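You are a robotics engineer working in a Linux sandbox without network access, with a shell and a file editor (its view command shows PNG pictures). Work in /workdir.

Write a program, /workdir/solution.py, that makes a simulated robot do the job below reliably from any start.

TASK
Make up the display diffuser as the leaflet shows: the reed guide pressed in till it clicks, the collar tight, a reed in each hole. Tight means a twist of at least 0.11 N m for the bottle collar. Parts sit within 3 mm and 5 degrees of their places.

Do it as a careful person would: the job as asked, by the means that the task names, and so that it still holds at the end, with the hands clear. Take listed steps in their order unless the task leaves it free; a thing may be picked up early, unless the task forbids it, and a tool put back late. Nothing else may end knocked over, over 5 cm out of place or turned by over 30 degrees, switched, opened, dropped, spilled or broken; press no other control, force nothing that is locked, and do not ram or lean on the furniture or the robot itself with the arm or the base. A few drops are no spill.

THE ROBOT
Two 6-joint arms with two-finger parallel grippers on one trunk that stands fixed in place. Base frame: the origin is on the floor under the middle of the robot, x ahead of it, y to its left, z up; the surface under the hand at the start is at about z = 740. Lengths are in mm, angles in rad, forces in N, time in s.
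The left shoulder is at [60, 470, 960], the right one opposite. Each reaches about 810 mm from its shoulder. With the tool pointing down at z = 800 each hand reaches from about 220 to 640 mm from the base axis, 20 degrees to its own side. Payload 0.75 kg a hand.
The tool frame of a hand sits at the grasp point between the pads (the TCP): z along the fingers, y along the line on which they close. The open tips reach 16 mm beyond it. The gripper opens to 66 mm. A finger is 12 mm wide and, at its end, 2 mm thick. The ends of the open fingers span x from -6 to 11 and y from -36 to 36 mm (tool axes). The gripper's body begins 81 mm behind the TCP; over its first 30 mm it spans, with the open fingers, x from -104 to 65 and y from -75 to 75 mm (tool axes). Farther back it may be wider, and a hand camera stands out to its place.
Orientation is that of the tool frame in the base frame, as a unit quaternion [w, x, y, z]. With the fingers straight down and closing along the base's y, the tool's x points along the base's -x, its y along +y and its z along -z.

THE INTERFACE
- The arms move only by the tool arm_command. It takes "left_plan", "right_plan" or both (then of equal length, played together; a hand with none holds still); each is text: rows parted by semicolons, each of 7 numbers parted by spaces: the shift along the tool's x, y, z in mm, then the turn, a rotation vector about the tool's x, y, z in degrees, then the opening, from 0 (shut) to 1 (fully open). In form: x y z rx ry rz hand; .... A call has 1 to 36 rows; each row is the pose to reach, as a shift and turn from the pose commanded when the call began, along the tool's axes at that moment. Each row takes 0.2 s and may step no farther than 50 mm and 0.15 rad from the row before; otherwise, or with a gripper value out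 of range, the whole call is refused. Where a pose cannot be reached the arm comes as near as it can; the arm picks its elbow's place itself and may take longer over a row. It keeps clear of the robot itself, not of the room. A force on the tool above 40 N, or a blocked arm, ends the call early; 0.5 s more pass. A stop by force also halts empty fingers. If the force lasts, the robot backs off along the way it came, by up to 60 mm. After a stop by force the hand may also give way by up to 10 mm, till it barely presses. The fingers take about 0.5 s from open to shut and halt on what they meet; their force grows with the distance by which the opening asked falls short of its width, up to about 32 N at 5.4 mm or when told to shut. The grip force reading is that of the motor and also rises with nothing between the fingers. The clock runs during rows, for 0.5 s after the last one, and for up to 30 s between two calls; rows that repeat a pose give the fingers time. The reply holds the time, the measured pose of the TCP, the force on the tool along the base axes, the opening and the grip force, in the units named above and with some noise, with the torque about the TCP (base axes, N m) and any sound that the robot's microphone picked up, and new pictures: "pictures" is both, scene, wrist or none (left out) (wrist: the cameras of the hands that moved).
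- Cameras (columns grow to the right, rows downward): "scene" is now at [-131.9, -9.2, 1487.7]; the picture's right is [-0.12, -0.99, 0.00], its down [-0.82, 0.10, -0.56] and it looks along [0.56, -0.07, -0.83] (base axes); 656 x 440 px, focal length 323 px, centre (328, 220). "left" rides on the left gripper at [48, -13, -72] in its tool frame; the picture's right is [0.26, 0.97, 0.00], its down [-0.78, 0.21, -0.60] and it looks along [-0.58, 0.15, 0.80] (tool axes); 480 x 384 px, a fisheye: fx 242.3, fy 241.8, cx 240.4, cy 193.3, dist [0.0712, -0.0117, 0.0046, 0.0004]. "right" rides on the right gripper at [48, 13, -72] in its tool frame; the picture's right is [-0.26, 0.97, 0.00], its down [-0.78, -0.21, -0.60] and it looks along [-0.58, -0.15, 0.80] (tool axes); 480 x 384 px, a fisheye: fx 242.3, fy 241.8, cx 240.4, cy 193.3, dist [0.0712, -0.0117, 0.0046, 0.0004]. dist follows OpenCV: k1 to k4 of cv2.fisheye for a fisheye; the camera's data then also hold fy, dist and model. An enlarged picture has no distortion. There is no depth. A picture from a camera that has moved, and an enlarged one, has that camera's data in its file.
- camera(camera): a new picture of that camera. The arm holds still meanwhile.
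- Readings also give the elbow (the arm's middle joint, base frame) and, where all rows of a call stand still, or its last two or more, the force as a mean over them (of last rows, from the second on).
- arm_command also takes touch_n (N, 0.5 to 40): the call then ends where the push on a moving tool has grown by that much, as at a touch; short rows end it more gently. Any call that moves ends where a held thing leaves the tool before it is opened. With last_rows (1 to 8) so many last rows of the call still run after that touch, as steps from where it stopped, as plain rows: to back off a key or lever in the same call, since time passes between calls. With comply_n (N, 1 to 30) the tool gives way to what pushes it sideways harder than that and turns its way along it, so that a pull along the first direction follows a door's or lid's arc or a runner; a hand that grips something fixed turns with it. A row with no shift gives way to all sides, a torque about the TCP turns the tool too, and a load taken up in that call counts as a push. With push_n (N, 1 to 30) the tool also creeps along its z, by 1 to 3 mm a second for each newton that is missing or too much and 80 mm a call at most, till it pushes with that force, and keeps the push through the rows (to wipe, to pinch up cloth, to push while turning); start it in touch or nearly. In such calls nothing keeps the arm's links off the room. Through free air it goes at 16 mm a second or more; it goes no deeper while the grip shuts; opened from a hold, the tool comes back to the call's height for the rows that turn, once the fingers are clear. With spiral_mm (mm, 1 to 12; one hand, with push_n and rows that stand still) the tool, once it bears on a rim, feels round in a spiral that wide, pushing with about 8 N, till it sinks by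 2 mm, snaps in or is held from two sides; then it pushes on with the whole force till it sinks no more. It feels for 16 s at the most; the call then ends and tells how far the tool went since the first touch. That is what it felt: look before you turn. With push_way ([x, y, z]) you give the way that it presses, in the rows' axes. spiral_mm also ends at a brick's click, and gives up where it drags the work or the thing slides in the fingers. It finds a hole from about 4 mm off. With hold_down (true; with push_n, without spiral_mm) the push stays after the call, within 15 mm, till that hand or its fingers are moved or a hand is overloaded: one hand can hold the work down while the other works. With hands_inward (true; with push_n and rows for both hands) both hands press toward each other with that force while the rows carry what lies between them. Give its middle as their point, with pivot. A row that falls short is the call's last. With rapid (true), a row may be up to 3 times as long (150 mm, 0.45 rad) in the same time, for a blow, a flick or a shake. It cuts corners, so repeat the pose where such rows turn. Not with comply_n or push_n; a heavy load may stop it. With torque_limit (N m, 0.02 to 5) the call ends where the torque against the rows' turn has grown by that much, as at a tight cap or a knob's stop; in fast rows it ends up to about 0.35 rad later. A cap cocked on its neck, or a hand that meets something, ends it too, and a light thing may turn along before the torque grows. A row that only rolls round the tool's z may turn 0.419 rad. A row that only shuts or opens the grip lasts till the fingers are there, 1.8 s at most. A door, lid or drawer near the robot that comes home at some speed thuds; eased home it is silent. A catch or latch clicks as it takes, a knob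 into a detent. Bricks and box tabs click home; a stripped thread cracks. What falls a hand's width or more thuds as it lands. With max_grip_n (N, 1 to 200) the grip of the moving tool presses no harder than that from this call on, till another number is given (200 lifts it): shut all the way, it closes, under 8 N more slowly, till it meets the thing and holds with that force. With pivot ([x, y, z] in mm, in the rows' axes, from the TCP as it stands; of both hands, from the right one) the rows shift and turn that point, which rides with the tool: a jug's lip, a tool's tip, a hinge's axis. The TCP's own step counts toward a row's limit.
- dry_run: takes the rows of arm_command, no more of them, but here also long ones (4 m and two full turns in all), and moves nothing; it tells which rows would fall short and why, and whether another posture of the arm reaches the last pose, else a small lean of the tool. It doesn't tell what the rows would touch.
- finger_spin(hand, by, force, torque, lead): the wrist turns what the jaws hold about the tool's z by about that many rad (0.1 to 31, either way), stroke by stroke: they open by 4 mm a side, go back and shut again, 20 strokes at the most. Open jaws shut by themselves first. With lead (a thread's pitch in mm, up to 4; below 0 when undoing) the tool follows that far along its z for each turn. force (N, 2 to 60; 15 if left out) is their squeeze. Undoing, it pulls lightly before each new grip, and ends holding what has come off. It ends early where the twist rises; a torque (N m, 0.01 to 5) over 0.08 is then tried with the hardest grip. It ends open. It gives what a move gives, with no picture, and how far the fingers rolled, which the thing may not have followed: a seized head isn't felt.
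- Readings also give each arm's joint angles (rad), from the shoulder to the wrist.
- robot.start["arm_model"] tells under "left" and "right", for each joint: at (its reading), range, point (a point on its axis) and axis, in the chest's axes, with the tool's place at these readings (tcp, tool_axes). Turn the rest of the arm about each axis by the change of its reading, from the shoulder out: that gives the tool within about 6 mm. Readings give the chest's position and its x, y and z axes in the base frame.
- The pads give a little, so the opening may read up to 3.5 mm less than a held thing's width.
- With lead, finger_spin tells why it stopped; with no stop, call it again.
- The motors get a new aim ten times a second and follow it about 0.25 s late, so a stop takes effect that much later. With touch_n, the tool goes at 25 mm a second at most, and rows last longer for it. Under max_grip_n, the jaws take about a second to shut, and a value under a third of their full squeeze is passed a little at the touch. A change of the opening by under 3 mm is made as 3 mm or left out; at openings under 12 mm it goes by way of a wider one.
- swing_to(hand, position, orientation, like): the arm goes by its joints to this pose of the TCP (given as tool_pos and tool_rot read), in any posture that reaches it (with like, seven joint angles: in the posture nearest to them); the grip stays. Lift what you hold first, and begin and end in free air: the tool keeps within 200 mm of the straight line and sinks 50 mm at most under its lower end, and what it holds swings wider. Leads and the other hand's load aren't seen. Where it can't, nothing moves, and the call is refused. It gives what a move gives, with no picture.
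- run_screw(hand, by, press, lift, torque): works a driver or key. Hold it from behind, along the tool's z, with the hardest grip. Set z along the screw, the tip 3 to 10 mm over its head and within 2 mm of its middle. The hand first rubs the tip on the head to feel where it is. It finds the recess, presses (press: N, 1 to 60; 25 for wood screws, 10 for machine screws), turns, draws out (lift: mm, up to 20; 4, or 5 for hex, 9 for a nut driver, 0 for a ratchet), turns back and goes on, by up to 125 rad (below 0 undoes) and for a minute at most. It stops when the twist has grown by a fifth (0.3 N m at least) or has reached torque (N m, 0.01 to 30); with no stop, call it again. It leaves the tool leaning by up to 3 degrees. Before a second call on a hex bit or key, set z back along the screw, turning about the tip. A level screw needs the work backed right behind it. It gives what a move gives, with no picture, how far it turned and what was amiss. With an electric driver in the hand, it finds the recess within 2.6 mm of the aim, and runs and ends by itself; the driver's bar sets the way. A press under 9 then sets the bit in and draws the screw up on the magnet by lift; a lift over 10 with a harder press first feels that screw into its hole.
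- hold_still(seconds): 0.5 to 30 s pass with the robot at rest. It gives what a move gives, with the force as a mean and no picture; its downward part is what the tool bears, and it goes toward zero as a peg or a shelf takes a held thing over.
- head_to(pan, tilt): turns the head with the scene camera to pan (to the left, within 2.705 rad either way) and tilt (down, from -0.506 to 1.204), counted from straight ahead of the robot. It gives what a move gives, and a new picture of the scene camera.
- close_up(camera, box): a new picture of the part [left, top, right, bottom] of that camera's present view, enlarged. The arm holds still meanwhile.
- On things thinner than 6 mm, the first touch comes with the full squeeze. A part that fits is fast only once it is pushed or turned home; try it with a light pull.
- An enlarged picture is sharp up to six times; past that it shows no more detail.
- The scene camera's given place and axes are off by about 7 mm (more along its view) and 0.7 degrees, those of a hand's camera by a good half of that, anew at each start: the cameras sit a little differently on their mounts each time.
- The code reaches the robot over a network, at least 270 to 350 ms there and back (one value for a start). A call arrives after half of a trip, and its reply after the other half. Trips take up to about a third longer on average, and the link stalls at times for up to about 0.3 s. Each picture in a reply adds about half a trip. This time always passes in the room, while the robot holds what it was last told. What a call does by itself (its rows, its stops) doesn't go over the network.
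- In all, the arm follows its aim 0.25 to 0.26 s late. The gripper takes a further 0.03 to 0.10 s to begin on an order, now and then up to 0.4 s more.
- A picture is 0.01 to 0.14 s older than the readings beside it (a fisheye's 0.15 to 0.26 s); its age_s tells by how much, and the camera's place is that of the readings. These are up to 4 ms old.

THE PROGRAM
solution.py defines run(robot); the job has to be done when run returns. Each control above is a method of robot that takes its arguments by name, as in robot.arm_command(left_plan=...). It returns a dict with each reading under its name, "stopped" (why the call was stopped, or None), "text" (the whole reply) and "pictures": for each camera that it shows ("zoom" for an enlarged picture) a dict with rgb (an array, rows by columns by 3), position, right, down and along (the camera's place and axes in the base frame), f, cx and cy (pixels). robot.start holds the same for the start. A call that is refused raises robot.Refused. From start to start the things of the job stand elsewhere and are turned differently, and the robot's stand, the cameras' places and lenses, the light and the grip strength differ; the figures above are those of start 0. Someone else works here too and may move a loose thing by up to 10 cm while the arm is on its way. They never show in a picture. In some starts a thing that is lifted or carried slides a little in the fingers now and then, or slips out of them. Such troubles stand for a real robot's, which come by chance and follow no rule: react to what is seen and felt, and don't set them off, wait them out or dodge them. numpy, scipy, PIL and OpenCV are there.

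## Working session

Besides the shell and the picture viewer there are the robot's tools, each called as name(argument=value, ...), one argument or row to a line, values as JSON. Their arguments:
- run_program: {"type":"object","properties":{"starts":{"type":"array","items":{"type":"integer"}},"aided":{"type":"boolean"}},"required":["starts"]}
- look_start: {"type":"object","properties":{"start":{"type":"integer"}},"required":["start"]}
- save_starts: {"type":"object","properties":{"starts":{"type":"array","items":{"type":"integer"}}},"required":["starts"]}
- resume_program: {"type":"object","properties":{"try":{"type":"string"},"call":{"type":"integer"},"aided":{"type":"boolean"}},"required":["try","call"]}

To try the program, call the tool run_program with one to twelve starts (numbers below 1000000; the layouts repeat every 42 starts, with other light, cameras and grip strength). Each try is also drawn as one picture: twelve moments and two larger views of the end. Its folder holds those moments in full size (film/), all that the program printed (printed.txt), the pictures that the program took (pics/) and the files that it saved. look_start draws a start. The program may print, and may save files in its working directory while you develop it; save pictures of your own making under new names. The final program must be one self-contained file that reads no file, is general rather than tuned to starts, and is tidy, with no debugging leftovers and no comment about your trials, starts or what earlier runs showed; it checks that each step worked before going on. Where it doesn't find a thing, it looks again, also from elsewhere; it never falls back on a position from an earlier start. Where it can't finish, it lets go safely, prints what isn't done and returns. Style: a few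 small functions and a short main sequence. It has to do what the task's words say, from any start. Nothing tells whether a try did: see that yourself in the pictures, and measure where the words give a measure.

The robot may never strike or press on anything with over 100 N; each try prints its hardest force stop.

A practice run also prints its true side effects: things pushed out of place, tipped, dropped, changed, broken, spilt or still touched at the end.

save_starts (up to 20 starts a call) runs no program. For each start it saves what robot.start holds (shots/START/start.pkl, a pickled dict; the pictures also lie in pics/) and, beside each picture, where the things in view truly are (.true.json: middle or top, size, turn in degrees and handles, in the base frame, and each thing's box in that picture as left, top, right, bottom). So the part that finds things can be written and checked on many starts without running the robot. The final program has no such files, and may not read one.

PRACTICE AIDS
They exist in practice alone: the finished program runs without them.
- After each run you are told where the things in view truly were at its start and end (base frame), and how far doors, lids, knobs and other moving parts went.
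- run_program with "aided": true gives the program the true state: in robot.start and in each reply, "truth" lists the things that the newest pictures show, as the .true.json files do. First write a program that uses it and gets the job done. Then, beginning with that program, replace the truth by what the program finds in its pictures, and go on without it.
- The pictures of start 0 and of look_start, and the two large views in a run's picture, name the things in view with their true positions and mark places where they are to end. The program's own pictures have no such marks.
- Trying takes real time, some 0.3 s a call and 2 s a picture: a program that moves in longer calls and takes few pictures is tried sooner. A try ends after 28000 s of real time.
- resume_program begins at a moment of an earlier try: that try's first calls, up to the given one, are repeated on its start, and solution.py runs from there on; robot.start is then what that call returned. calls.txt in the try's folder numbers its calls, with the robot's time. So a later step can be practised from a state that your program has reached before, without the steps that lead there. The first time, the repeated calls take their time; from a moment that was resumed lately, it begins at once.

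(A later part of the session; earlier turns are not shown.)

```bash
cd /workdir; cat src/p0_head.py src/p1_view.py src/p2_arm.py
```

```text
"""Make up the display diffuser: bottle, reed guide, collar, five reeds."""
import copy
from collections import namedtuple
from functools import lru_cache

import cv2
import numpy as np
from scipy.optimize import least_squares
from scipy.spatial import ConvexHull
from scipy.spatial.transform import Rotation

UP = np.array([0.0, 0.0, 1.0])


class Failed(Exception):
    """The job cannot be finished."""


class Setback(Exception):
    """A try at a step has come to nothing."""


# ---------------------------------------------------------------- geometry

def unit(v):
    v = np.asarray(v, float)
    return v / (np.linalg.norm(v, axis=-1, keepdims=True) + 1e-12)


def length(v):
    return np.linalg.norm(v, axis=-1)


def turn(vector):
    return Rotation.from_rotvec(vector).as_matrix()


def turn_of(matrix):
    return Rotation.from_matrix(matrix).as_rotvec()


def turn_onto(a, b):
    """The least turn that takes direction a onto direction b."""
    return turn(unit(np.cross(a, b)) * angle(a, b))


def angle(a, b):
    return np.arccos(np.clip(np.sum(unit(a) * unit(b), -1), -1, 1))


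def heading(azimuth):
    return np.stack([np.cos(azimuth), np.sin(azimuth), 0.0 * azimuth], -1)


def frame(axis):
    """A frame whose z is the given axis."""
    x = unit(np.cross([0.31, 0.93, 0.17], axis))
    return np.column_stack([x, np.cross(axis, x), axis])


def line(a, b, count):
    """Points and tangents along a straight edge."""
    a, b = np.array(a, float), np.array(b, float)
    steps = (np.arange(count)[:, None] + 0.5) / count
    return a + steps * (b - a), np.tile(unit(b - a), (count, 1))


def circle(centre, radius, count):
    """Points and tangents round a level circle."""
    a = np.arange(count) * 2 * np.pi / count
    out = np.column_stack([np.cos(a), np.sin(a), 0 * a])
    return np.array(centre) + radius * out, np.cross(UP, out)


def joined(pieces):
    return tuple(np.concatenate(column) for column in zip(*pieces))


def facing(azimuth, pitch, roll=0.0):
    """The axes of a tool that leans by pitch from straight down toward azimuth."""
    return Rotation.from_euler('ZYZ', np.stack(np.broadcast_arrays(azimuth, np.pi - pitch, roll), -1)).as_matrix()


def bearing(v):
    return np.arctan2(v[..., 1], v[..., 0])


def grid(*ranges):
    """All combinations of the values, one column for each range."""
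    return [column.ravel() for column in np.meshgrid(*ranges, indexing='ij')]


def box(xs, ys, zs):
    return np.column_stack(grid(xs, ys, zs)).astype(float)


class Body:
    """A thing of some shape at the place p with the axes R."""

    def __init__(self, shape, p, R=np.eye(3)):
        self.shape, self.p, self.R = shape, np.array(p, float), R

    @property
    def axis(self):
        return self.R[:, 2]

    def at(self, points):
        return self.p + np.asarray(points) @ self.R.T

    def hull(self):
        return self.at(self.shape.corners)

    def distance(self, points):
        return self.shape.distance((points - self.p) @ self.R)

    def moved(self, shift):
        return Body(self.shape, self.p + shift, self.R)


class Block:
    """The shape of a box."""

    def __init__(self, xs, ys, zs):
        self.corners = box(xs, ys, zs)

    def distance(self, points):
        gaps = np.maximum(self.corners[0] - points, points - self.corners[-1])
        return np.maximum(np.maximum(gaps[..., 0], gaps[..., 1]), gaps[..., 2])


# ---------------------------------------------------------------- pictures

class View:
    """A picture with the place p and the axes R of its camera."""

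    def __init__(self, picture):
        self.p = np.array(picture['position'], float)
        axes = np.column_stack([picture['right'], picture['down'], picture['along']])
        self.R = Rotation.from_matrix(axes).as_matrix()
        self.f = np.array([picture['f'], picture.get('fy', picture['f'])])
        self.c = np.array([picture['cx'], picture['cy']]) - 0.5
        self.fisheye = np.r_[1, picture['dist']][::-1] if picture.get('model') == 'fisheye' else None
        self.rgb = picture['rgb']
        self.size = np.array(self.rgb.shape[1::-1])
        self.tone = cv2.GaussianBlur(np.sqrt(self.rgb.astype(np.float32) + 4), (0, 0), 0.7)
        self.hidden = np.zeros(self.rgb.shape[:2], np.uint8)

    def without_robot(self):
        """Leave out what is as dark as the robot."""
        bright = cv2.blur(self.rgb.max(2), (3, 3))
        self.hidden = cv2.dilate(np.uint8(bright < 0.24 * np.percentile(bright, 90)), np.ones((5, 5)))
        return self

    def without(self, solids):
        """The view with the outlines of these convex solids left out."""
        view = copy.copy(self)
        view.hidden = self.hidden.copy()
        for points in solids:
            points = points[(points - self.p) @ self.R[:, 2] > 8]
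            if len(points):
                outline = cv2.convexHull(np.int32(np.clip(self.project(points), -9999, 9999)))
                cv2.fillConvexPoly(view.hidden, outline, 1)
                cv2.polylines(view.hidden, [outline], True, 1, 7)
        return view

    def in_warmth(self):
        """The view with edges only where warm colours meet cold ones."""
        view = copy.copy(self)
        view.tone = np.dstack([5 * self.warmth()] * 3)
        return view

    def warmth(self):
        red, _, blue = cv2.split(cv2.GaussianBlur(self.rgb.astype(np.float32), (0, 0), 1))
        return (red - blue) / (red + blue + 40)

    def placed(self, p, R):
        view = copy.copy(self)
        view.p, view.R = p, R
        return view

    def project(self, points):
        c = (points - self.p) @ self.R
        if self.fisheye is None:
            return c[..., :2] / np.maximum(c[..., 2:], 1e-3) * self.f + self.c
        off = np.arctan2(length(c[..., :2]), c[..., 2])
        return unit(c[..., :2]) * (off * np.polyval(self.fisheye, off ** 2))[..., None] * self.f + self.c

    def ray(self, pixels):
        m = (np.asarray(pixels, float) - self.c) / self.f
        off = np.arctan(length(m))
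        for _ in range(0 if self.fisheye is None else 8):
            off = length(m) / np.polyval(self.fisheye, off ** 2)
        return np.concatenate([unit(m) * np.sin(off)[..., None], np.cos(off)[..., None]], -1) @ self.R.T

    def on_level(self, pixels, z):
        rays = self.ray(pixels)
        return self.p + rays * ((z - self.p[2]) / rays[..., 2:])

    def sample(self, image, pixels):
        flat = np.clip(pixels.reshape(-1, 2), -9, 9999).astype(np.float32)
        grid = np.resize(flat, (len(flat) // 512 + 1, 512, 2))
        values = cv2.remap(image, grid, None, cv2.INTER_LINEAR, borderMode=cv2.BORDER_REPLICATE)
        return values.reshape(-1, *image.shape[2:])[:len(flat)].reshape(*pixels.shape[:-1], *image.shape[2:])

    def shows(self, pixels):
        inside = np.all((pixels > 2) & (pixels < self.size - 3), -1)
        return inside & (self.sample(self.hidden, pixels) == 0)

    def normals(self, points, tangents):
        pixels = self.project(points)
        along = unit(self.project(points + 0.1 * tangents) - pixels)
        return pixels, along[..., ::-1] * [-1, 1]

    def nearest_edges(self, pixels, normals, reach):
        """How far along its normal the picture's edge lies from each pixel, and that edge's strength."""
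        steps = np.arange(-reach - 1, reach + 1.01, 0.5)
        across = pixels[:, None] + steps[:, None] * normals[:, None]
        aside = normals[:, None, ::-1] * [1, -1]
        profile = sum(self.sample(self.tone, across + k * aside) for k in (-1, 0, 1)) / 3
        slope = length(profile[:, 2:] - profile[:, :-2])
        before, here, after = slope[:, :-2], slope[:, 1:-1], slope[:, 2:]
        merit = np.minimum(here, 1 + 0.1 * here) * np.exp(-0.5 * (steps[2:-2] / reach) ** 2)
        merit *= (here >= before) & (here >= after)
        best = np.arange(len(pixels)), merit.argmax(1)
        bend = np.minimum(before[best] - 2 * here[best] + after[best], -1e-6)
        shift = steps[2:-2][best[1]] + 0.25 * (before[best] - after[best]) / bend
        return shift, here[best] * (merit[best] > 0)


def close_up(robot, camera, view, around, radius):
    """An enlarged picture of a ball round a point, from the camera whose whole picture is placed like view."""
    half = np.clip(view.f[0] * radius / length(around - view.p), 30, view.size[1] / 2 - 1) * np.array([1, 1])
    middle = np.clip(view.project(around), half, view.size - half)
    box = np.rint(np.r_[middle - half, middle + half]).astype(int).tolist()
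    return View(robot.close_up(camera=camera, box=box)['pictures']['zoom'])


Fit = namedtuple('Fit', 'p R support count weight')


def fit_edges(views, edges, p, R, spread, reaches, faint=0.25):
    """Move a body from the pose (p, R) until its edges lie on those of the pictures.

    edges(eye) gives their points and tangents in the body's own frame; spread is how far off each
    part of the pose may be, and reaches how many pixels away the edges are looked for, round by round.
    """
    spread, moved = np.array(spread, float), np.zeros(6)
    for reach in reaches:
        gaps, slopes, count = [], [], 0
        for view in views:
            points, tangents = edges((view.p - p) @ R)
            points = points @ R.T
            pixels, normals = view.normals(p + points, tangents @ R.T)
            shift, strength = view.nearest_edges(pixels, normals, reach)
            push = np.sum((view.project(p + points + 0.01 * np.eye(3)[:, None]) - pixels) * normals, -1).T / 0.01
            seen = view.shows(pixels)
            count += seen.sum()
            gaps.append(-shift[seen & (strength > faint)])
            slopes.append(np.hstack([push, np.cross(points, push)])[seen & (strength > faint)] * spread)
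        gap, slope, step = np.concatenate(gaps), np.concatenate(slopes), np.zeros(6)
        for width in reach / np.array([2.0, 3, 3, 4, 5, 5]):
            trust = 4 / (1 + ((gap + slope @ step) / width) ** 2) ** 2
            weight = slope.T @ (trust[:, None] * slope) + np.eye(6)
            step = -np.linalg.solve(weight, slope.T @ (trust * gap) + moved)
        moved += step
        p, R = p + (step * spread)[:3], turn((step * spread)[3:]) @ R
    support = np.sum(np.abs(gap + slope @ step) < 0.4 * reaches[-1]) / max(count, 1)
    return Fit(p, R, support, count, weight / np.outer(spread, spread))


class Match:
    """Tells how well the edges of a picture bear out a body near a point, with so many mm of slack."""

    def __init__(self, view, point, slack):
        self.view = view
        scale = view.f[0] / length(point - view.p)
        blur = max(0.12 * scale, 0.5)
        tone = cv2.GaussianBlur(view.tone, (0, 0), blur)
        dx, dy = (cv2.Sobel(tone, -1, *order) * np.hypot(blur, 1) / 8 for order in ((1, 0), (0, 1)))
        xx, xy, yy = ((a * b).sum(2) for a, b in ((dx, dx), (dx, dy), (dy, dy)))
        self.maps = []
        for c, s in heading(np.arange(12) * np.pi / 12)[:, :2].tolist():
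            across = np.abs(c * c * xx + 2 * c * s * xy + s * s * yy)
            strength = np.maximum(np.sqrt(across) - 2 * np.sqrt(np.abs(xx + yy - across)), 0)
            merit = strength / (strength + 0.15)
            spread = cv2.dilate(merit, cv2.getStructuringElement(cv2.MORPH_ELLIPSE, (2 * int(slack * scale) + 1,) * 2))
            near = cv2.blur(spread, (int(8 * scale) | 1,) * 2)
            self.maps.append(np.pad((spread - 0.5 * near - 0.2) * (view.hidden == 0), 1))
        self.maps = np.array(self.maps)

    def merits(self, body, shifts):
        """The merit of the body at each of these shifts."""
        points, tangents = body.shape.edges((self.view.p - body.p) @ body.R)
        pixels, normals = self.view.normals(body.at(points), tangents @ body.R.T)
        push = self.view.project(body.at(points) + np.eye(3)[:, None]) - pixels
        x, y = (np.clip(pixels[:, k] + shifts @ push[..., k] + 1.5, 0, self.view.size[k] + 1).astype(int) for k in (0, 1))
        return self.maps[np.rint(bearing(normals) * 12 / np.pi).astype(int) % 12, y, x].sum(1) / np.sqrt(len(points))


def search(views, bodies, shifts, slack, spread, tries):
    """Try these poses of a body with these shifts, fit the most promising to the pictures, and give the best."""
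    rough, fine = ([Match(view, bodies[0].p, mm) for view in views] for mm in (slack, 0.3))
    merits = np.array([sum(match.merits(body, shifts) for match in rough) for body in bodies])
    reach = max(3, 1.3 * slack * max(view.f[0] / length(bodies[0].p - view.p) for view in views))
    promise, axes, found = merits.max(1), np.array([body.axis for body in bodies]), []
    for _ in range(min(tries, len(bodies))):
        k = promise.argmax()
        promise -= 0.6 * (angle(axes, axes[k]) < 0.5)
        promise[k], body = -np.inf, bodies[k]
        fit = fit_edges(views, body.shape.edges, body.p + shifts[merits[k].argmax()], body.R, spread, np.geomspace(reach, 2, 5))
        body = Body(body.shape, fit.p, fit.R)
        body.merit = sum(match.merits(body, np.zeros((1, 3)))[0] for match in fine)
        body.support, body.count = fit.support, fit.count
        found.append(body)
    return max(found, key=lambda body: body.merit)


def search_near(views, body, far, tilt):
    """Find a body again, within so many mm and rad of where it is thought to be."""
    steps, leans = np.arange(-far, far + 0.1), (0, -1, 1) if tilt else 0
    bodies = [Body(body.shape, body.p, turn(tilt * body.R @ lean) @ body.R) for lean in box(leans, leans, 0)]
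    shifts = box(steps, steps, steps if len(views) > 1 else 0.6 * steps[::far]) @ frame(unit(body.p - views[-1].p)).T
    return search(views, bodies, shifts, 0.8, [2, 2, 2] + [0.001 + 0.6 * tilt] * 3, 5)

# ---------------------------------------------------------------- arms

UPPER_ARM, FOREARM, HAND = np.array([59.5, 0, 300]), 300.0, 199.75
LOWEST = np.array([-3.05, -1.81, 0.45, -3.05, -1.83, -3.05])
HIGHEST = np.array([3.05, 1.22, 3.10, 3.05, 2.19, 3.05])
JAWS = 66.0


def forward(q):
    """The TCP from the shoulder, and the tool's axes, for one or many sets of joint angles."""
    upper = Rotation.from_euler('ZY', q[..., :2])
    fore = Rotation.from_euler('ZY', np.stack([q[..., 0], q[..., 1] + q[..., 2]], -1))
    R = (fore * Rotation.from_euler('ZYZ', q[..., 3:])).as_matrix()
    return upper.apply(UPPER_ARM) + fore.apply(FOREARM * UP) + HAND * R[..., 2], R


def inverse(p, R, near):
    """Joint angles for one or many tool poses, with the wrist posture nearest to near."""
    wrist = p - HAND * R[..., 2]
    a, b, crook = length(UPPER_ARM), FOREARM, angle(UPPER_ARM, UP)
    bend = np.arccos(np.clip((length(wrist) ** 2 - a * a - b * b) / (2 * a * b), -1, 1))
    waist = np.arctan2(wrist[..., 1], wrist[..., 0])
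    shoulder = angle(wrist, UP) - crook - np.arctan2(b * np.sin(bend), a + b * np.cos(bend))
    fore = Rotation.from_euler('ZY', np.stack([waist, shoulder + bend + crook], -1)).as_matrix()
    M = np.swapaxes(fore, -1, -2) @ R
    one, other = (np.stack([waist, shoulder, bend + crook, np.arctan2(s * M[..., 1, 2], s * M[..., 0, 2]),
                            s * np.arccos(np.clip(M[..., 2, 2], -1, 1)),
                            np.arctan2(s * M[..., 2, 1], -s * M[..., 2, 0])], -1) for s in (1, -1))
    return np.where(np.abs(one - near)[..., 3:4] <= np.abs(other - near)[..., 3:4], one, other)


def gravity_levers(q):
    """How hard gravity bears on each joint, from -1 to 1."""
    fore = q[..., 1] + q[..., 2]
    roll, pitch = q[..., 3], q[..., 4]
    return np.stack([0 * fore, (np.sin(q[..., 1] + 0.2) + np.sin(fore)) / 2, np.sin(fore),
                     -np.sin(fore) * np.sin(roll) * np.sin(pitch),
                     np.sin(fore) * np.cos(pitch) + np.cos(fore) * np.cos(roll) * np.sin(pitch), 0 * fore], -1)


def hand_solids(opening):
    """The hand as convex solids in the tool's frame, the two fingers first."""
    slices = [(16.5, -2, 8, 0, 2), (-30, -19, 22, 4, 22), (-50, -27, 28, 6, 27), (-72, -21, 21, 6, 27)]
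    finger = np.vstack([box((back, front), (inner, outer), z) for z, back, front, inner, outer in slices])
    finger[:, 1] += opening / 2
    bracket = np.vstack([box(x, (-27, 27), z) for x, z in ((-40, -135), (-40, -110), (-104, -90), (-117, -113), (-70, -139))])
    return [finger, finger * [1, -1, 1], bracket, box((-21, 28), (-77, 77), (-101, -71)),
            box((20, 64), (-25, 25), (-97, -72)), box((-40, 37), (-37, 37), (-235, -100))]


@lru_cache
def hand_points(opening):
    """Points along all edges of the hand."""
    points = [np.linspace(solid[a], solid[b], int(length(solid[a] - solid[b]) / 16) + 2) for solid in hand_solids(opening)
              for corners in ConvexHull(solid).simplices for a, b in zip(corners, np.roll(corners, 1))]
    return np.unique(np.vstack(points).round(2), axis=0)


class Arm:
    """One arm. Its joints stick, and read a little wrong; both are made up for here."""

    SPREAD = np.r_[[0.04] * 6, [0.01] * 6, [15.0, 15.0, 3.0], [5.0] * 3, [0.008] * 3]
    PLAY = np.array([3.8, 9.5, 7.0, 1.5, 1.5, 5.0]) * 1e-3
    SAG = np.array([0, -23.0, -9.7, -12.0, -7.0, 0]) * 1e-3
    STIFFNESS = np.array([43, 265, 227, 78, 37, 10.4])

    def __init__(self, robot, name):
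        self.robot, self.name = robot, name
        self.side = 1 if name == 'left' else -1
        self.signs = np.array([-self.side, 1, 1, -self.side, 1, -self.side])
        model = robot.start['arm_model'][name]
        self.shoulder = np.add(model['point'][1], np.round(robot.start['chest position']))
        self.errors = np.zeros(len(self.SPREAD))
        self.sightings, self.heard, self.lost, self.drag = [], '', None, np.inf
        self.opening, self.held, self.load, self.parked = JAWS, None, 0.0, False
        self.read(robot.start)
        self.aim = self.q.copy()
        p, R = forward(self.q)
        view = View(robot.start['pictures'][name])
        self.mount, self.lens = (R.T @ (view.p - self.shoulder - p), R.T @ view.R), view

    def read(self, reply):
        self.reply = reply
        w, x, y, z = reply[self.name + '_tool_rot']
        self.q = np.delete(reply[self.name + '_joint angles'], 2) * self.signs
        self.refine(np.array(reply[self.name + '_tool_pos']), Rotation.from_quat([x, y, z, w]).as_matrix())
        self.width = reply[self.name + '_gripper_width']
        self.force, self.torque = np.array(reply[self.name + '_contact_force']), np.array(reply[self.name + '_wrist_torque'])
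        self.heard += reply['text'].partition('heard:')[2].partition('\n')[0]
        return reply

    def check_hold(self):
        if self.held and self.width < 0.7 * self.held.shape.radius:
            self.lost, self.held, self.load = self.carried(), None, 0.0
            raise Setback('the %s has slipped out of the fingers' % self.lost.shape.name)

    def carried(self):
        p, R = self.pose()
        return Body(self.held.shape, p + R @ self.held.p, R @ self.held.R)

    def carry(self, part):
        p, R = self.pose()
        self.held, self.load = Body(part.shape, (part.p - p) @ R, R.T @ part.R), part.shape.weight

    def refine(self, p, R):
        """Sharpen the rounded joint readings with the tool's read pose."""
        places, axes = forward(self.q + np.vstack([np.zeros(6), 1e-4 * np.eye(6)]))
        gaps = np.hstack([(places + self.shoulder - p) / 0.1, turn_of(axes @ R.T) / 2e-3])
        slopes = (gaps[1:] - gaps[0]).T / 1e-4
        self.q = self.q - np.linalg.solve(slopes.T @ slopes + np.eye(6) / 1e-6, slopes.T @ gaps[0])

    def pose(self, q=None, errors=None):
        """The true pose of the tool."""
        q, e = self.q if q is None else q, self.errors if errors is None else errors
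        p, R = forward(q + e[:6] + e[6:12] * gravity_levers(q))
        return p + self.shoulder + e[12:15], R

    def joints(self, p, R, near=np.zeros(6)):
        """The joint readings at which the tool truly has this pose."""
        e = self.errors
        q = inverse(p - self.shoulder - e[12:15], R, near) - e[:6]
        return q - e[6:12] * gravity_levers(q)

    def camera_pose(self, q=None, errors=None):
        e = self.errors if errors is None else errors
        p, R = self.pose(q, e)
        return p + R @ (self.mount[0] + e[15:18]), R @ turn(e[18:21]) @ self.mount[1]

    def solids(self):
        p, R = self.pose()
        elbow, wrist = np.array(self.reply[self.name + '_elbow']), p - HAND * R[:, 2]
        joint = box((-40, 40), (-40, 40), (-40, 40))
        return [p + solid @ R.T for solid in hand_solids(self.width)] + [np.vstack([elbow + joint, wrist + joint])]

    def command(self, path, **options):
        """Aim the motors at these joint angles, one after the other; true if nothing stopped the arm."""
        p, R = forward(self.aim)
        places, axes = forward(np.array(path))
        rows = np.hstack([(places - p) @ R, np.degrees(turn_of(R.T @ axes))])
        plan = ';'.join(' '.join('%.3f' % v for v in [*row, self.opening / JAWS]) for row in rows)
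        reply = self.read(self.robot.arm_command(**{self.name + '_plan': plan}, **options))
        free = not reply['stopped'] and 'out of reach' not in reply['text']
        self.aim, self.parked = np.array(path[-1]) if free else self.q + self.sag(self.q), False
        if self.held and not free:
            self.rest(1.0)
        self.check_hold()
        return free

    def follow(self, path, step=40.0, **options):
        """Like command, with as many rows put in between as the robot needs."""
        rows = [self.aim]
        for aim in path:
            gap = aim - rows[-1]
            count = int(max(np.abs(gap) @ [650, 650, 450, 200, 200, 0] / step, np.abs(gap).sum() / 0.14)) + 1
            rows += list(rows[-1] + gap * np.arange(1, count + 1)[:, None] / count)
        return all(self.command(rows[i:i + 20], **options) for i in range(1, len(rows), 20))

    def levers(self, q, tip=np.zeros(3)):
        """How far, in metres, a point that rides with the tool rises for each joint's turn."""
        places, axes = forward(q + np.vstack([np.zeros(6), 1e-4 * np.eye(6)]))
        heights = (places + axes @ tip)[:, 2]
        return (heights[1:] - heights[0]) / 0.1

    def sag(self, q):
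        """What the aim has to be ahead of the joints to bear the arm and its load."""
        return self.SAG * gravity_levers(q) + self.load * self.levers(q) / self.STIFFNESS

    def aims(self, path):
        """The aims that take the sagging, sticking joints along a path."""
        return [goal + self.sag(goal) + self.PLAY * np.clip((goal - since) / 0.002, -1, 1)
                for since, goal in zip([self.q, *path], path)]

    def swing(self, goal):
        """Go through free air, joint by joint."""
        aim = np.clip(self.aims([goal])[0], LOWEST - [0, 0, 0.1, 0, 0, 0], HIGHEST)
        p, R = forward(aim)
        x, y, z, w = Rotation.from_matrix(R).as_quat().tolist()
        try:
            self.read(self.robot.swing_to(hand=self.name, position=(p + self.shoulder).tolist(), orientation=[w, x, y, z],
                                          like=np.insert(aim * self.signs, 2, 0).tolist()))
            self.aim = aim
        except self.robot.Refused:
            self.follow([aim])

    def straight(self, p, R, step=15.0):
        """The joint angles along a straight way to a pose."""
        start, axes = self.pose()
        swivel = turn_of(R @ axes.T)
        count = int(max(length(p - start) / step, length(swivel) / 0.08)) + 1
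        path = [self.q]
        for share in np.arange(1, count + 1) / count:
            path.append(self.joints(start + share * (p - start), turn(share * swivel) @ axes, path[-1]))
        return path[1:]

    def glide(self, p, R, step=15.0, **options):
        return self.follow(self.aims(self.straight(p, R, step)), **options)

    def off(self, p, R, tip=np.zeros(3)):
        """How far a point that rides with the tool is from where this pose has it."""
        here, axes = self.pose()
        return here - p + (axes - R) @ tip

    def poise(self, p, R, tip=np.zeros(3), way=-UP, within=0.5):
        """Come to a pose along the given way, again and again till it is met, with every joint ready to go on."""
        self.goal = goal = self.joints(p, R, self.q)
        run_up = goal - self.joints(p - 5 * way, R, goal)
        play = self.PLAY * np.where(run_up > 0, 1, -1)
        aim = goal + self.sag(goal) + play
        for attempt in range(10):
            back = aim - run_up - 2.5 * play
            if not self.follow([back, back, (back + aim) / 2, aim, aim, aim - 0.8 * play * (np.abs(run_up) < 1e-3)]):
                return
            miss = self.off(p, R, tip)
            if max(length(np.cross(miss, way)), abs(miss @ way) / 3) < within * (1 + attempt / 8):
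                return
            aim = aim + (goal - self.q) * max(0.9 - 0.2 * attempt, 0.4)

    def advance(self, shift, step=3.0):
        """Move on in a straight line from the pose last come to."""
        p, R = self.pose(self.goal)
        count = int(length(shift) / step - 0.01) + 1
        path = [self.joints(p + shift * k / count, R, self.goal) for k in range(count + 1)]
        self.goal = path[-1]
        return self.follow([self.aim + q - path[0] for q in path[1:]])

    def feel(self, shift, lag=3.0, step=1.5):
        """Move on in short steps, till the tool falls behind; true if it went all the way."""
        start, way, behind = self.pose()[0], unit(shift), [0.0]
        for k in range(1, int(length(shift) / step) + 12):
            if not self.advance(step * way):
                return False
            gone = (self.pose()[0] - start) @ way
            behind.append(k * step - gone)
            if gone > length(shift) - step / 2 or behind[-1] > min(behind[-5:]) + lag:
                break
        return gone > length(shift) - step / 2

    def bear(self, newtons, over, tip=np.zeros(3)):
        """Press down harder by so much, and keep the tip over its place."""
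        aim = self.aim - newtons * self.levers(self.q, tip) / self.STIFFNESS
        p, R = forward(aim)
        here, axes = self.pose()
        return self.follow([inverse(p + 0.6 * (over - here - axes @ tip) * [1, 1, 0], R, aim)])

    def ease(self):
        """Stop pressing."""
        self.follow([(self.aim + self.q + self.sag(self.q)) / 2, self.q + self.sag(self.q)])

    def rest(self, seconds=0.5):
        self.read(self.robot.hold_still(seconds=seconds))
        self.check_hold()

    def grip(self, opening):
        if opening != self.opening:
            self.opening, self.held, self.load = opening, None, 0.0
            self.command([self.aim] * 2)

    def picture(self, around=None, radius=None):
        """A picture from the hand's camera: the whole, or a close-up of a ball round a point."""
        self.rest()
        if around is None:
            view = View(self.robot.camera(camera=self.name)['pictures'][self.name])
        else:
            view = close_up(self.robot, self.name, self.lens.placed(*self.camera_pose()), around, radius)
        return view.placed(*self.camera_pose())

    def look(self, board):
        """Take a picture, and learn from the board in it where the hand truly is."""
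        view = self.picture().without_robot()
        view.R = board.rough_axes(view, 0.11)
        fit = board.place_camera([view], (5, 4, 3))
        if fit.support > 0.6 and fit.count > 110:
            self.sightings.append((self.q, fit.p, fit.R, np.linalg.inv(fit.weight)))
            self.learn()

    def learn(self):
        """Fit the arm's errors to all sightings of the board, trusting those from near this posture most."""
        q, p, R, scatter = map(np.array, zip(*self.sightings))
        slack = 0.1 + 0.5 * np.minimum(length(q - self.q), 1)
        floor = slack[:, None, None] ** 2 * np.diag([1, 1, 1, 2e-5, 2e-5, 2e-5])
        whiten = np.linalg.inv(np.linalg.cholesky(scatter + floor))

        def gaps(x):
            places, axes = self.camera_pose(q, x * self.SPREAD)
            gap = np.hstack([places - p, turn_of(axes @ np.swapaxes(R, 1, 2))])
            return np.r_[np.einsum('nij,nj->ni', whiten, gap).ravel(), x]

        self.errors = least_squares(gaps, self.errors / self.SPREAD, loss='soft_l1', f_scale=2).x * self.SPREAD
```

```bash
cd /workdir; cat src/p3_board.py src/p4_parts.py src/p5_bench.py
```

```text
# ---------------------------------------------------------------- the board

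TABLE, FELT, PLINTH_TOP = 740.0, 749.0, 773.0
FELT_HALF, PLINTH_HALF, PLINTH_AT = np.array([90.2, 305.5]), np.array([45.0, 60.0]), np.array([10.0, 20.0])
RECESS_RADIUS, RECESS_FLOOR = 28.9, 756.0


class Board:
    """The parts board with the plinth on it: the yardstick for every camera and arm."""

    def __init__(self, centre, yaw):
        self.centre, self.R = np.r_[centre, 0], turn(yaw * UP)
        self.seat = self.at(*PLINTH_AT, RECESS_FLOOR)

    def at(self, x, y, z):
        return self.centre + self.R @ [x, y, z]

    def corners(self, middle, half, z):
        return [self.at(*(middle + half * signs), z) for signs in ((-1, -1), (1, -1), (1, 1), (-1, 1))]

    def outline(self, eye):
        """The edges between felt and wood, each with the wood on its left."""
        felt, top = self.corners(0, FELT_HALF, FELT), self.corners(PLINTH_AT, PLINTH_HALF, PLINTH_TOP)
        pieces = [line(felt[i], felt[i - 1], (80, 24)[i % 2]) for i in range(4)]
        for a, b in zip(np.roll(top, 1, 0), top):
            drop = (PLINTH_TOP - FELT) * UP * (np.cross(b - a, UP) @ (eye - a) > 0)
            pieces.append(line(a - drop, b - drop, 24))
        return joined(pieces)

    def rough_axes(self, view, span):
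        """The camera's axes, turned by up to span, that put wood and felt on their sides of the outline."""
        points, tangents = self.outline(view.p)
        warm = np.pad(np.where(view.hidden, np.nan, view.warmth()), 1, constant_values=np.nan)
        sweep = np.arange(-span, span, 2.5 / view.f[0])
        turns = np.stack(np.meshgrid(sweep, sweep, np.arange(-span, span + 0.01, span / 2)), -1).reshape(-1, 3) @ view.R.T
        on, beside = (view.project((p - view.p) @ turn(turns) + view.p) for p in (points, points + np.cross(UP, tangents)))
        wood, felt = (np.clip(np.rint(on + k * unit(beside - on)).astype(int) + 1, 0, view.size + 1) for k in (3, -3))
        step = warm[wood[..., 1], wood[..., 0]] - warm[felt[..., 1], felt[..., 0]]
        return turn(turns[np.nansum(np.clip(step, -0.15, 0.15), 1).argmax()]) @ view.R

    def place_camera(self, views, reaches):
        """The pose at which the camera of these views sees the board as they do."""
        eye = views[0].p
        points, tangents = joined([self.outline(eye), circle(self.at(*PLINTH_AT, PLINTH_TOP), RECESS_RADIUS, 48)])
        fit = Fit(eye, np.eye(3), 0, 0, None)
        for shown, rounds in (([view.in_warmth() for view in views], reaches), (views, (2, 2))):
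            fit = fit_edges(shown, lambda _: (points - eye, tangents), fit.p, fit.R, [10] * 3 + [0.05] * 3, rounds)
        return fit._replace(p=eye + (eye - fit.p) @ fit.R, R=fit.R.T @ views[0].R)


def find_board(view):
    """Match the board's pattern of felt and wood to a map of the table top."""
    cell = 4.0
    x, y = np.meshgrid(np.arange(50, 850, cell), np.arange(-750, 750, cell), indexing='ij')
    pixels = view.project(np.stack([x, y, 0 * x + FELT], -1))
    warm, seen = view.sample(view.warmth(), pixels), view.shows(pixels)
    warm = np.clip(warm - np.percentile(warm[seen], 60) + 0.08, -0.08, 0.08) * seen
    near = np.stack(np.meshgrid(np.arange(-50, 51), np.arange(-90, 91), indexing='ij'), -1) * cell
    best = []
    for yaw in np.radians(np.arange(-20, 21, 2)):
        local = near @ turn(yaw * UP)[:2, :2]
        past = np.max(np.abs(local) - FELT_HALF, -1)
        pattern = np.sign(past) * (np.abs(past) < 16) + 0.3 * np.all(np.abs(local - PLINTH_AT) < PLINTH_HALF, -1)
        match = cv2.filter2D(warm.astype(np.float32), -1, pattern, borderType=cv2.BORDER_CONSTANT)
        best.append((match.max(), x.flat[match.argmax()], y.flat[match.argmax()], yaw))
    _, *centre, yaw = max(best)
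    return Board(centre, yaw)


class Scene:
    """The camera on the head, placed by the board."""

    def __init__(self, robot):
        self.robot = robot
        self.view = View(robot.camera(camera='scene')['pictures']['scene']).without_robot()
        self.board = find_board(self.view)
        self.view.R = self.board.rough_axes(self.view, 0.02)
        views = [self.picture(self.board.at(0, y, FELT), 120) for y in (-220, 0, 220)]
        fit = self.board.place_camera(views, (12, 8, 5, 4, 3))
        if fit.support < 0.6:
            raise Failed('the parts board is not to be seen')
        self.view = self.view.placed(fit.p, fit.R)

    def picture(self, around=None, radius=None):
        if around is None:
            view = View(self.robot.camera(camera='scene')['pictures']['scene'])
        else:
            view = close_up(self.robot, 'scene', self.view, around, radius)
        return view.placed(self.view.p, self.view.R)

# ---------------------------------------------------------------- the parts

class Shape:
    """A turned part, given by the corners (radius, height, sharp) of its section, counter-clockwise.

    grips are the heights above its middle at which the pads may take it, the best first.
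    """

    def __init__(self, name, corners, grips, weight=0.0):
        corners = np.array(corners, float)
        self.name, self.grips, self.weight = name, grips, weight
        self.height, self.radius = corners[:, 1].max(), corners[:, 0].max()
        self.section, self.sharp = corners[:, :2] - [0, self.height / 2], corners[:, 2] > 0
        self.sides = np.roll(self.section, -1, 0) - self.section
        self.outward = unit(self.sides)[:, ::-1] * [1, -1]
        self.solid = np.zeros((1000, 400), np.uint8)
        cv2.fillPoly(self.solid, [np.int32(10 * self.section + [0, 500])], 1)
        self.solid = cv2.erode(self.solid, np.ones((3, 3)))
        self.corners = self.rings(16)[0].reshape(-1, 3)
        self.size, self.foot = np.hypot(self.radius, self.height / 2), -self.height / 2 * UP

    def distance(self, points):
        return np.maximum(np.hypot(points[..., 0], points[..., 1]) - self.radius, np.abs(points[..., 2]) - self.height / 2)

    def holds(self, points):
        rows, columns = np.clip(10 * points[..., 2] + 500, 0, 999), np.minimum(10 * length(points[..., :2]), 399)
        return self.solid[rows.astype(int), columns.astype(int)] > 0

    def rings(self, count):
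        """Points and tangents round every corner of the section."""
        out, tangents = circle([0, 0, 0], 1, count)
        points = self.section[:, None, :1] * out + self.section[:, None, 1:] * UP
        return points, np.broadcast_to(tangents, points.shape), out

    def edges(self, eye):
        """The outline and the sharp corners that an eye sees; all in the part's own frame."""
        points, tangents, out = self.rings(40)
        normals = self.outward[:, None, :1] * out + self.outward[:, None, 1:] * UP
        after, before = (np.sum(n * (eye - points), -1) > 0 for n in (normals, np.roll(normals, 1, 0)))
        shown = ((after != before) | (after & self.sharp[:, None])) & (self.section[:, :1] > 0)
        pieces = [(points[shown], tangents[shown])]
        for (r, z), (dr, dz), (nr, nz) in zip(self.section, self.sides, self.outward):
            graze = (r * nr - nz * (eye[2] - z)) / (nr * length(eye[:2]) + 1e-9)
            for swing in (1, -1) if nr > 0.1 and abs(graze) < 1 and np.hypot(dr, dz) > 2 else ():
                way = heading(bearing(eye) + swing * np.arccos(graze))
                count = int(8 * np.hypot(dr, dz) / self.radius) + 1
                pieces.append(line(r * way + z * UP, (r + dr) * way + (z + dz) * UP, count))
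        points, tangents = joined(pieces)
        sight = points[:, None] + unit(eye - points)[:, None] * np.geomspace(0.7, 2.5 * self.radius, 40)[:, None]
        free = ~self.holds(sight).any(1)
        return points[free], tangents[free]


class Reed(Shape):
    """A thin rod."""

    def __init__(self):
        super().__init__('reed', [(1.5, z, 0) for z in range(0, 201, 20)], [92.0])

    def edges(self, eye):
        side = self.radius * unit(np.cross(UP, eye))
        return joined([line(k * side + self.foot, k * side - self.foot, 100) for k in (1, -1)] +
                      [line(k * self.foot - 0.7 * side, k * self.foot + 0.7 * side, 5) for k in (1, -1)])


class Plinth(Block):
    """The block with the round recess; its frame lies in the middle of the recess's floor."""

    name, size = 'plinth', 70.0

    def __init__(self):
        super().__init__((-45, 45), (-60, 60), (-7, 17))

    def edges(self, eye):
        top = self.corners[[1, 5, 7, 3]]
        pieces = [circle(17 * UP, RECESS_RADIUS, 48)]
        for a, b in zip(np.roll(top, 1, 0), top):
            pieces.append(line(a, b, 24))
            if np.cross(b - a, UP) @ unit(eye - a) > 0.15:
                pieces += [line(a - 24 * UP, b - 24 * UP, 16), line(a, a - 24 * UP, 5), line(b, b - 24 * UP, 5)]
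        return joined(pieces)


class Leaflet(Block):
    """The standing card; its frame lies in the middle of its lower edge, with z up its face."""

    name, lean = 'leaflet', turn([0, 0.48, 0])
    face = np.array([(0, -210, 0), (0, 210, 0), (0, 210, 303), (0, -210, 303)])

    def __init__(self):
        super().__init__((0, 200), (-210, 210), (-100, 303))

    def edges(self, eye):
        return joined([line(a, b, 30) for a, b in zip(np.roll(self.face, 1, 0), self.face)])


class Mouth:
    """The top of the closed bottle: the collar's ring and the guide's five holes, from the middle of the guide's face."""

    name, size, holes = 'holes', 24.0, circle([0, 0, 0], 8.5, 5)[0]

    def edges(self, eye):
        points, tangents = COLLAR.edges(eye + 10 * UP)
        return joined([(points - 10 * UP, tangents)] + [circle(hole, 3.5, 24) for hole in self.holes])


BOTTLE = Shape('bottle', [(0, 0, 0), (27, 0, 0), (28, 1.5, 0), (28, 17.4, 1), (28, 41.8, 1), (28, 56.2, 0), (23.2, 64.2, 0),
                          (16, 69, 1), (16, 86, 1), (13.6, 86, 1), (13.6, 40, 0), (0, 40, 0)], [-8.0], 2.5)
GUIDE = Shape('reed guide', [(0, 7, 0), (11.1, 7, 1), (11.1, 0, 1), (11.9, 0, 1), (12.6, 7, 1), (15, 7, 1), (15, 15, 1),
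                             (0, 15, 0)], [3.5, -2.0])
COLLAR = Shape('collar', [(17, 0, 1), (21, 0, 1), (21, 23.3, 0), (20.3, 24, 1), (14, 24, 1), (13.2, 23.2, 0), (13.2, 22, 0),
                          (17, 22, 0)], [2.0])
REED, PLINTH, LEAFLET, MOUTH = Reed(), Plinth(), Leaflet(), Mouth()

# ---------------------------------------------------------------- the bench

PLATFORM_TOP = 836.0
ANY_AXES = [frame(np.cos(tilt) * UP + np.sin(tilt) * heading(way)) for tilt in np.radians(np.arange(0, 181, 15))
            for way in np.linspace(0, 2 * np.pi, max(1, round(24 * np.sin(tilt))), endpoint=False)]


def find_platform(view):
    """The robot's own platform, which reaches over the table's edge."""
    x, y = np.meshgrid(np.arange(130, 230, 0.5), np.arange(-300, 300, 10.0))
    pixels = view.project(np.stack([x, y, 0 * x + PLATFORM_TOP], -1))
    profile = np.median(view.sample(view.tone, pixels), 0)
    slope = length(profile[8:] - profile[:-8])
    rise = np.argmax(slope > min(0.5 * slope.max(), 1.0))
    return Body(Block((-600, 0), (-900, 900), (-200, 0)), [x[0, 4 + rise + slope[rise:rise + 12].argmax()], 0, PLATFORM_TOP])


def find_leaflet(view, board):
    """Try the card's outline at all places behind the board, and fit the one that is palest inside."""
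    points, tangents = LEAFLET.edges(None)
    pale = cv2.blur(np.log(view.rgb[..., 2] + np.float32(20)), (3, 3))
    places = board.centre + box(np.arange(100, 400, 10), np.arange(-250, 251, 10), TABLE)
    tried = []
    for yaw in np.arange(-0.7, 0.71, 0.04):
        R = turn(yaw * UP) @ LEAFLET.lean
        inner, outer = (view.project(places[:, None] + (points + k * np.cross([1, 0, 0], tangents)) @ R.T) for k in (8, -8))
        step = np.clip(view.sample(pale, inner) - view.sample(pale, outer), -0.3, 0.3)
        merits = np.sum(step * view.shows(inner) * view.shows(outer) * np.repeat([1, 2, 1, 1], 30), 1)
        tried.append((merits.max(), yaw, places[merits.argmax()]))
    _, yaw, place = max(tried)
    fit = fit_edges([view], LEAFLET.edges, place, turn(yaw * UP) @ LEAFLET.lean, [6, 6, 0.1, 0.001, 0.001, 0.03], (4, 3, 2))
    return Body(LEAFLET, fit.p, fit.R)


class Bench:
    """The table with all that is known to be on it."""

    def __init__(self, scene, arms):
        self.scene, self.board, self.arms = scene, scene.board, arms
        self.platform, self.leaflet = find_platform(scene.view), find_leaflet(scene.view, self.board)
        self.table = Body(Block((-2000, 2000), (-2000, 2000), (0, TABLE)), [0, 0, 0])
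        self.felt = Body(Block((-95, 95), (-310, 310), (0, FELT)), self.board.centre, self.board.R)
        self.rails = [Body(Block((-54, 54), (-5, 5), (0, 12)), self.board.at(0, y, FELT), self.board.R) for y in (-135, -245)]
        self.plinth = Body(PLINTH, self.board.seat, self.board.R)
        self.parts, self.lying, self.standing, self.mouth, self.holes, self.sure = {}, [], [], None, [], False

    def tiles(self):
        """Enlarged pictures of the table round the board."""
        return [self.scene.picture(self.board.at(40, y, TABLE), 230) for y in (0, -300, 300)]

    def shift_plinth(self, shift):
        """Take note that the plinth has moved, with all that stands on it."""
        for body in filter(None, [*self.parts.values(), *self.standing, self.mouth]):
            if length((body.p - self.plinth.p)[:2]) < RECESS_RADIUS:
                body.p = body.p + shift
        self.plinth.p = self.plinth.p + shift

    def find_plinth(self, far):
        """Look for the plinth within so many mm of where it was last seen."""
        view = self.scene.picture(self.plinth.p, 90 + far).without_robot()
        cells, steps = np.arange(-far, far + 1, 40), np.arange(-20, 21, 2.5)
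        bodies = [Body(PLINTH, self.plinth.p + [x, y, 0], turn(yaw * UP) @ self.plinth.R)
                  for x, y, yaw in box(cells, cells, np.linspace(-1, 1, 9) * (0.1 + far / 400))]
        plinth = search([view], bodies, box(steps, steps, 0), 2.0, [3, 3, 0.01, 0.001, 0.001, 0.05], 4)
        if plinth.support > 0.55:
            self.shift_plinth((plinth.p - self.plinth.p) * (1 - UP))
            self.plinth.R = plinth.R
        return plinth.support > 0.55

    def things(self, but=()):
        every = [self.table, self.felt, self.platform, self.leaflet, self.plinth, *self.rails, *self.parts.values(),
                 *self.lying, *self.standing]
        return [body for body in every if body not in but]

    def room(self, points, but=()):
        """How far each point is from the nearest thing."""
        return np.min([body.distance(points) for body in self.things(but)], 0)

    def floor(self, points):
        """The height of what bears a thing at each of these points."""
        heights = np.full(np.shape(points)[:-1], TABLE)
        for body in (self.felt, *self.rails, self.plinth):
            top = body.hull()[:, 2].max()
            heights = np.where(body.distance(points * (1 - UP) + (top - 1) * UP) < 0, top, heights)
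        return heights

    def fallen(self, part):
        """About where a part lies that has dropped from here."""
        below = [other.hull()[:, 2].max() - 7 for other in self.parts.values() if length((other.p - part.p)[:2]) < 10]
        return Body(part.shape, np.r_[part.p[:2], max([self.floor(part.p), *below]) + part.shape.height / 2])

    def map_of(self, views, z, known):
        """The table as these pictures show it, in cells of a millimetre: places, colours, and where nothing known lies."""
        known = [*known, self.leaflet.at(1.03 * LEAFLET.face - 8 * UP)]
        x, y = np.meshgrid(np.arange(self.platform.p[0] - 15, self.board.centre[0] + 300),
                           np.arange(-520, 520) + self.board.centre[1], indexing='ij')
        places = np.stack([x, y, 0 * x + z], -1)
        tone, seen = np.zeros(places.shape, np.float32), np.zeros(x.shape, bool)
        for view in views:
            pixels = view.project(places)
            shown = view.without(known).shows(pixels) & (self.platform.distance(view.on_level(pixels, PLATFORM_TOP - 1)) > 2)
            tone[shown & ~seen] = view.sample(view.tone, pixels[shown & ~seen])
            seen |= shown
        return places, tone, cv2.erode(np.uint8(seen), np.ones((3, 3))) > 0

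    def spots(self, views):
        """Places where edges run every way and nothing known lies, the plainest first."""
        known = [self.plinth, *self.rails, *self.parts.values(), *self.lying]
        rims = [self.felt.at(box((-97, 97), (y - 6, y + 6), (TABLE, FELT))) for y in (-308, 308)]
        places, tone, seen = self.map_of(views, FELT + 11, rims + [body.hull() for body in known])
        dx, dy = (cv2.Sobel(tone, -1, *order) / 8 for order in ((1, 0), (0, 1)))
        weight = seen / (np.sqrt((dx * dx + dy * dy).sum(2)) + 0.5) ** 1.5
        xx, xy, yy = (cv2.GaussianBlur(np.float32((a * b).sum(2) * weight), (0, 0), 9)
                      for a, b in ((dx, dx), (dx, dy), (dy, dy)))
        strength = (xx + yy) / 2 - np.hypot((xx - yy) / 2, xy)
        peaks = (strength == cv2.dilate(strength, np.ones((31, 31)))) & (strength > 0.04)
        return places[peaks][np.argsort(-strength[peaks])]

    def resting(self, view, shape, point, far):
        """The best fit of a part that lies any way up within so many mm of where this point is seen."""
        pixel, slack = view.project(point), shape.radius / 13
        floor = max(self.floor(point), point[2] - shape.size)
        steps = np.arange(-far, far + 0.1, 1.3 * slack)
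        bodies = [Body(shape, view.on_level(pixel, floor - (shape.corners @ R[2]).min()), R) for R in ANY_AXES]
        return search([view], bodies, box(steps, steps, 0), slack, [3, 3, 3, 0.1, 0.1, 0.1], 12)

    def guesses(self, views, shape, count):
        """Where these pictures may show a part, the likeliest first."""
        fits, found = [], []
        for spot in self.spots(views)[:count]:
            view = min(views, key=lambda view: length(view.project(spot) - view.size / 2))
            fits.append(self.resting(view.without([body.hull() for body in self.parts.values()]), shape, spot,
                                     shape.height / 2 + 8))
        for body in sorted(fits, key=lambda body: -body.merit):
            clear = min(thing.distance(body.p) for thing in (self.leaflet, self.platform, *self.parts.values())) > 5
            if body.merit > 1 and clear and all(length(body.p - other.p) > 20 for other in found):
                found.append(body)
        return found

    def laid(self, view, ends):
        """The reed that is seen between two points, laid on what bears it."""
        pixels, along = view.project(ends), np.linspace(-1, 1, 81)[:, None]
        rises = np.arange(-30, 30.1, 0.5)
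        for _ in range(3):
            floor = self.floor(ends.mean(0) + along * (ends[1] - ends[0]) / 2)[:, None]
            heights = np.max(floor - along * rises, 0) + REED.radius
            ends = view.on_level(pixels, heights.min() + rises[heights.argmin()] * np.array([[-1], [1]]))
        return Body(REED, ends.mean(0), frame(unit(ends[1] - ends[0])))

    def reeds_in(self, views):
        """The reeds that these pictures show lying about, the plainest first."""
        rims = [self.felt.at(box((x - 4, x + 4), (-310, 310), (TABLE, FELT))) for x in (-94, 94)]
        places, tone, seen = self.map_of(views, FELT + 8, rims + [body.hull() for body in self.standing])
        span, middle, ridges, found = int(length(seen.shape)), np.array(seen.shape) / 2, [], []
        for way in np.radians(np.arange(0, 180, 1.5)):
            axes = turn(way * UP)[:2, :2]
            to_map = np.column_stack([axes, middle - axes @ [span / 2, span / 2]])
            bright, shown = (cv2.warpAffine(image, to_map[::-1], (span, span), flags=cv2.INTER_LINEAR + cv2.WARP_INVERSE_MAP)
                             for image in (tone[..., 0], np.float32(seen)))
            bright = cv2.blur(bright, (7, 1))
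            ridge = np.clip(bright - np.maximum(np.roll(bright, 3, 0), np.roll(bright, -3, 0)), -0.1, 0.6) * shown / 0.6
            merit = (3.5 * cv2.blur(ridge, (201, 1)) * 201 - 2.5 * cv2.blur(ridge, (261, 1)) * 261) / 201
            for row, column in np.argwhere((merit > 0.2) & (merit == cv2.dilate(merit, np.ones((9, 101))))):
                ridges.append((merit[row, column], way, *(to_map @ [column, row, 1])))
        for merit, way, x, y in sorted(ridges, reverse=True)[:200]:
            reed = self.laid(views[0], places[0, 0] + [x, y, 0] + np.outer([-100, 100], heading(way)))
            points = reed.at(line(REED.foot, -REED.foot, 50)[0])
            reed.merit = merit - sum(np.mean(other.distance(points) < 6) for other in found)
            if reed.merit > 0.2:
                found.append(reed)
        return sorted(found, key=lambda reed: -reed.merit)
```

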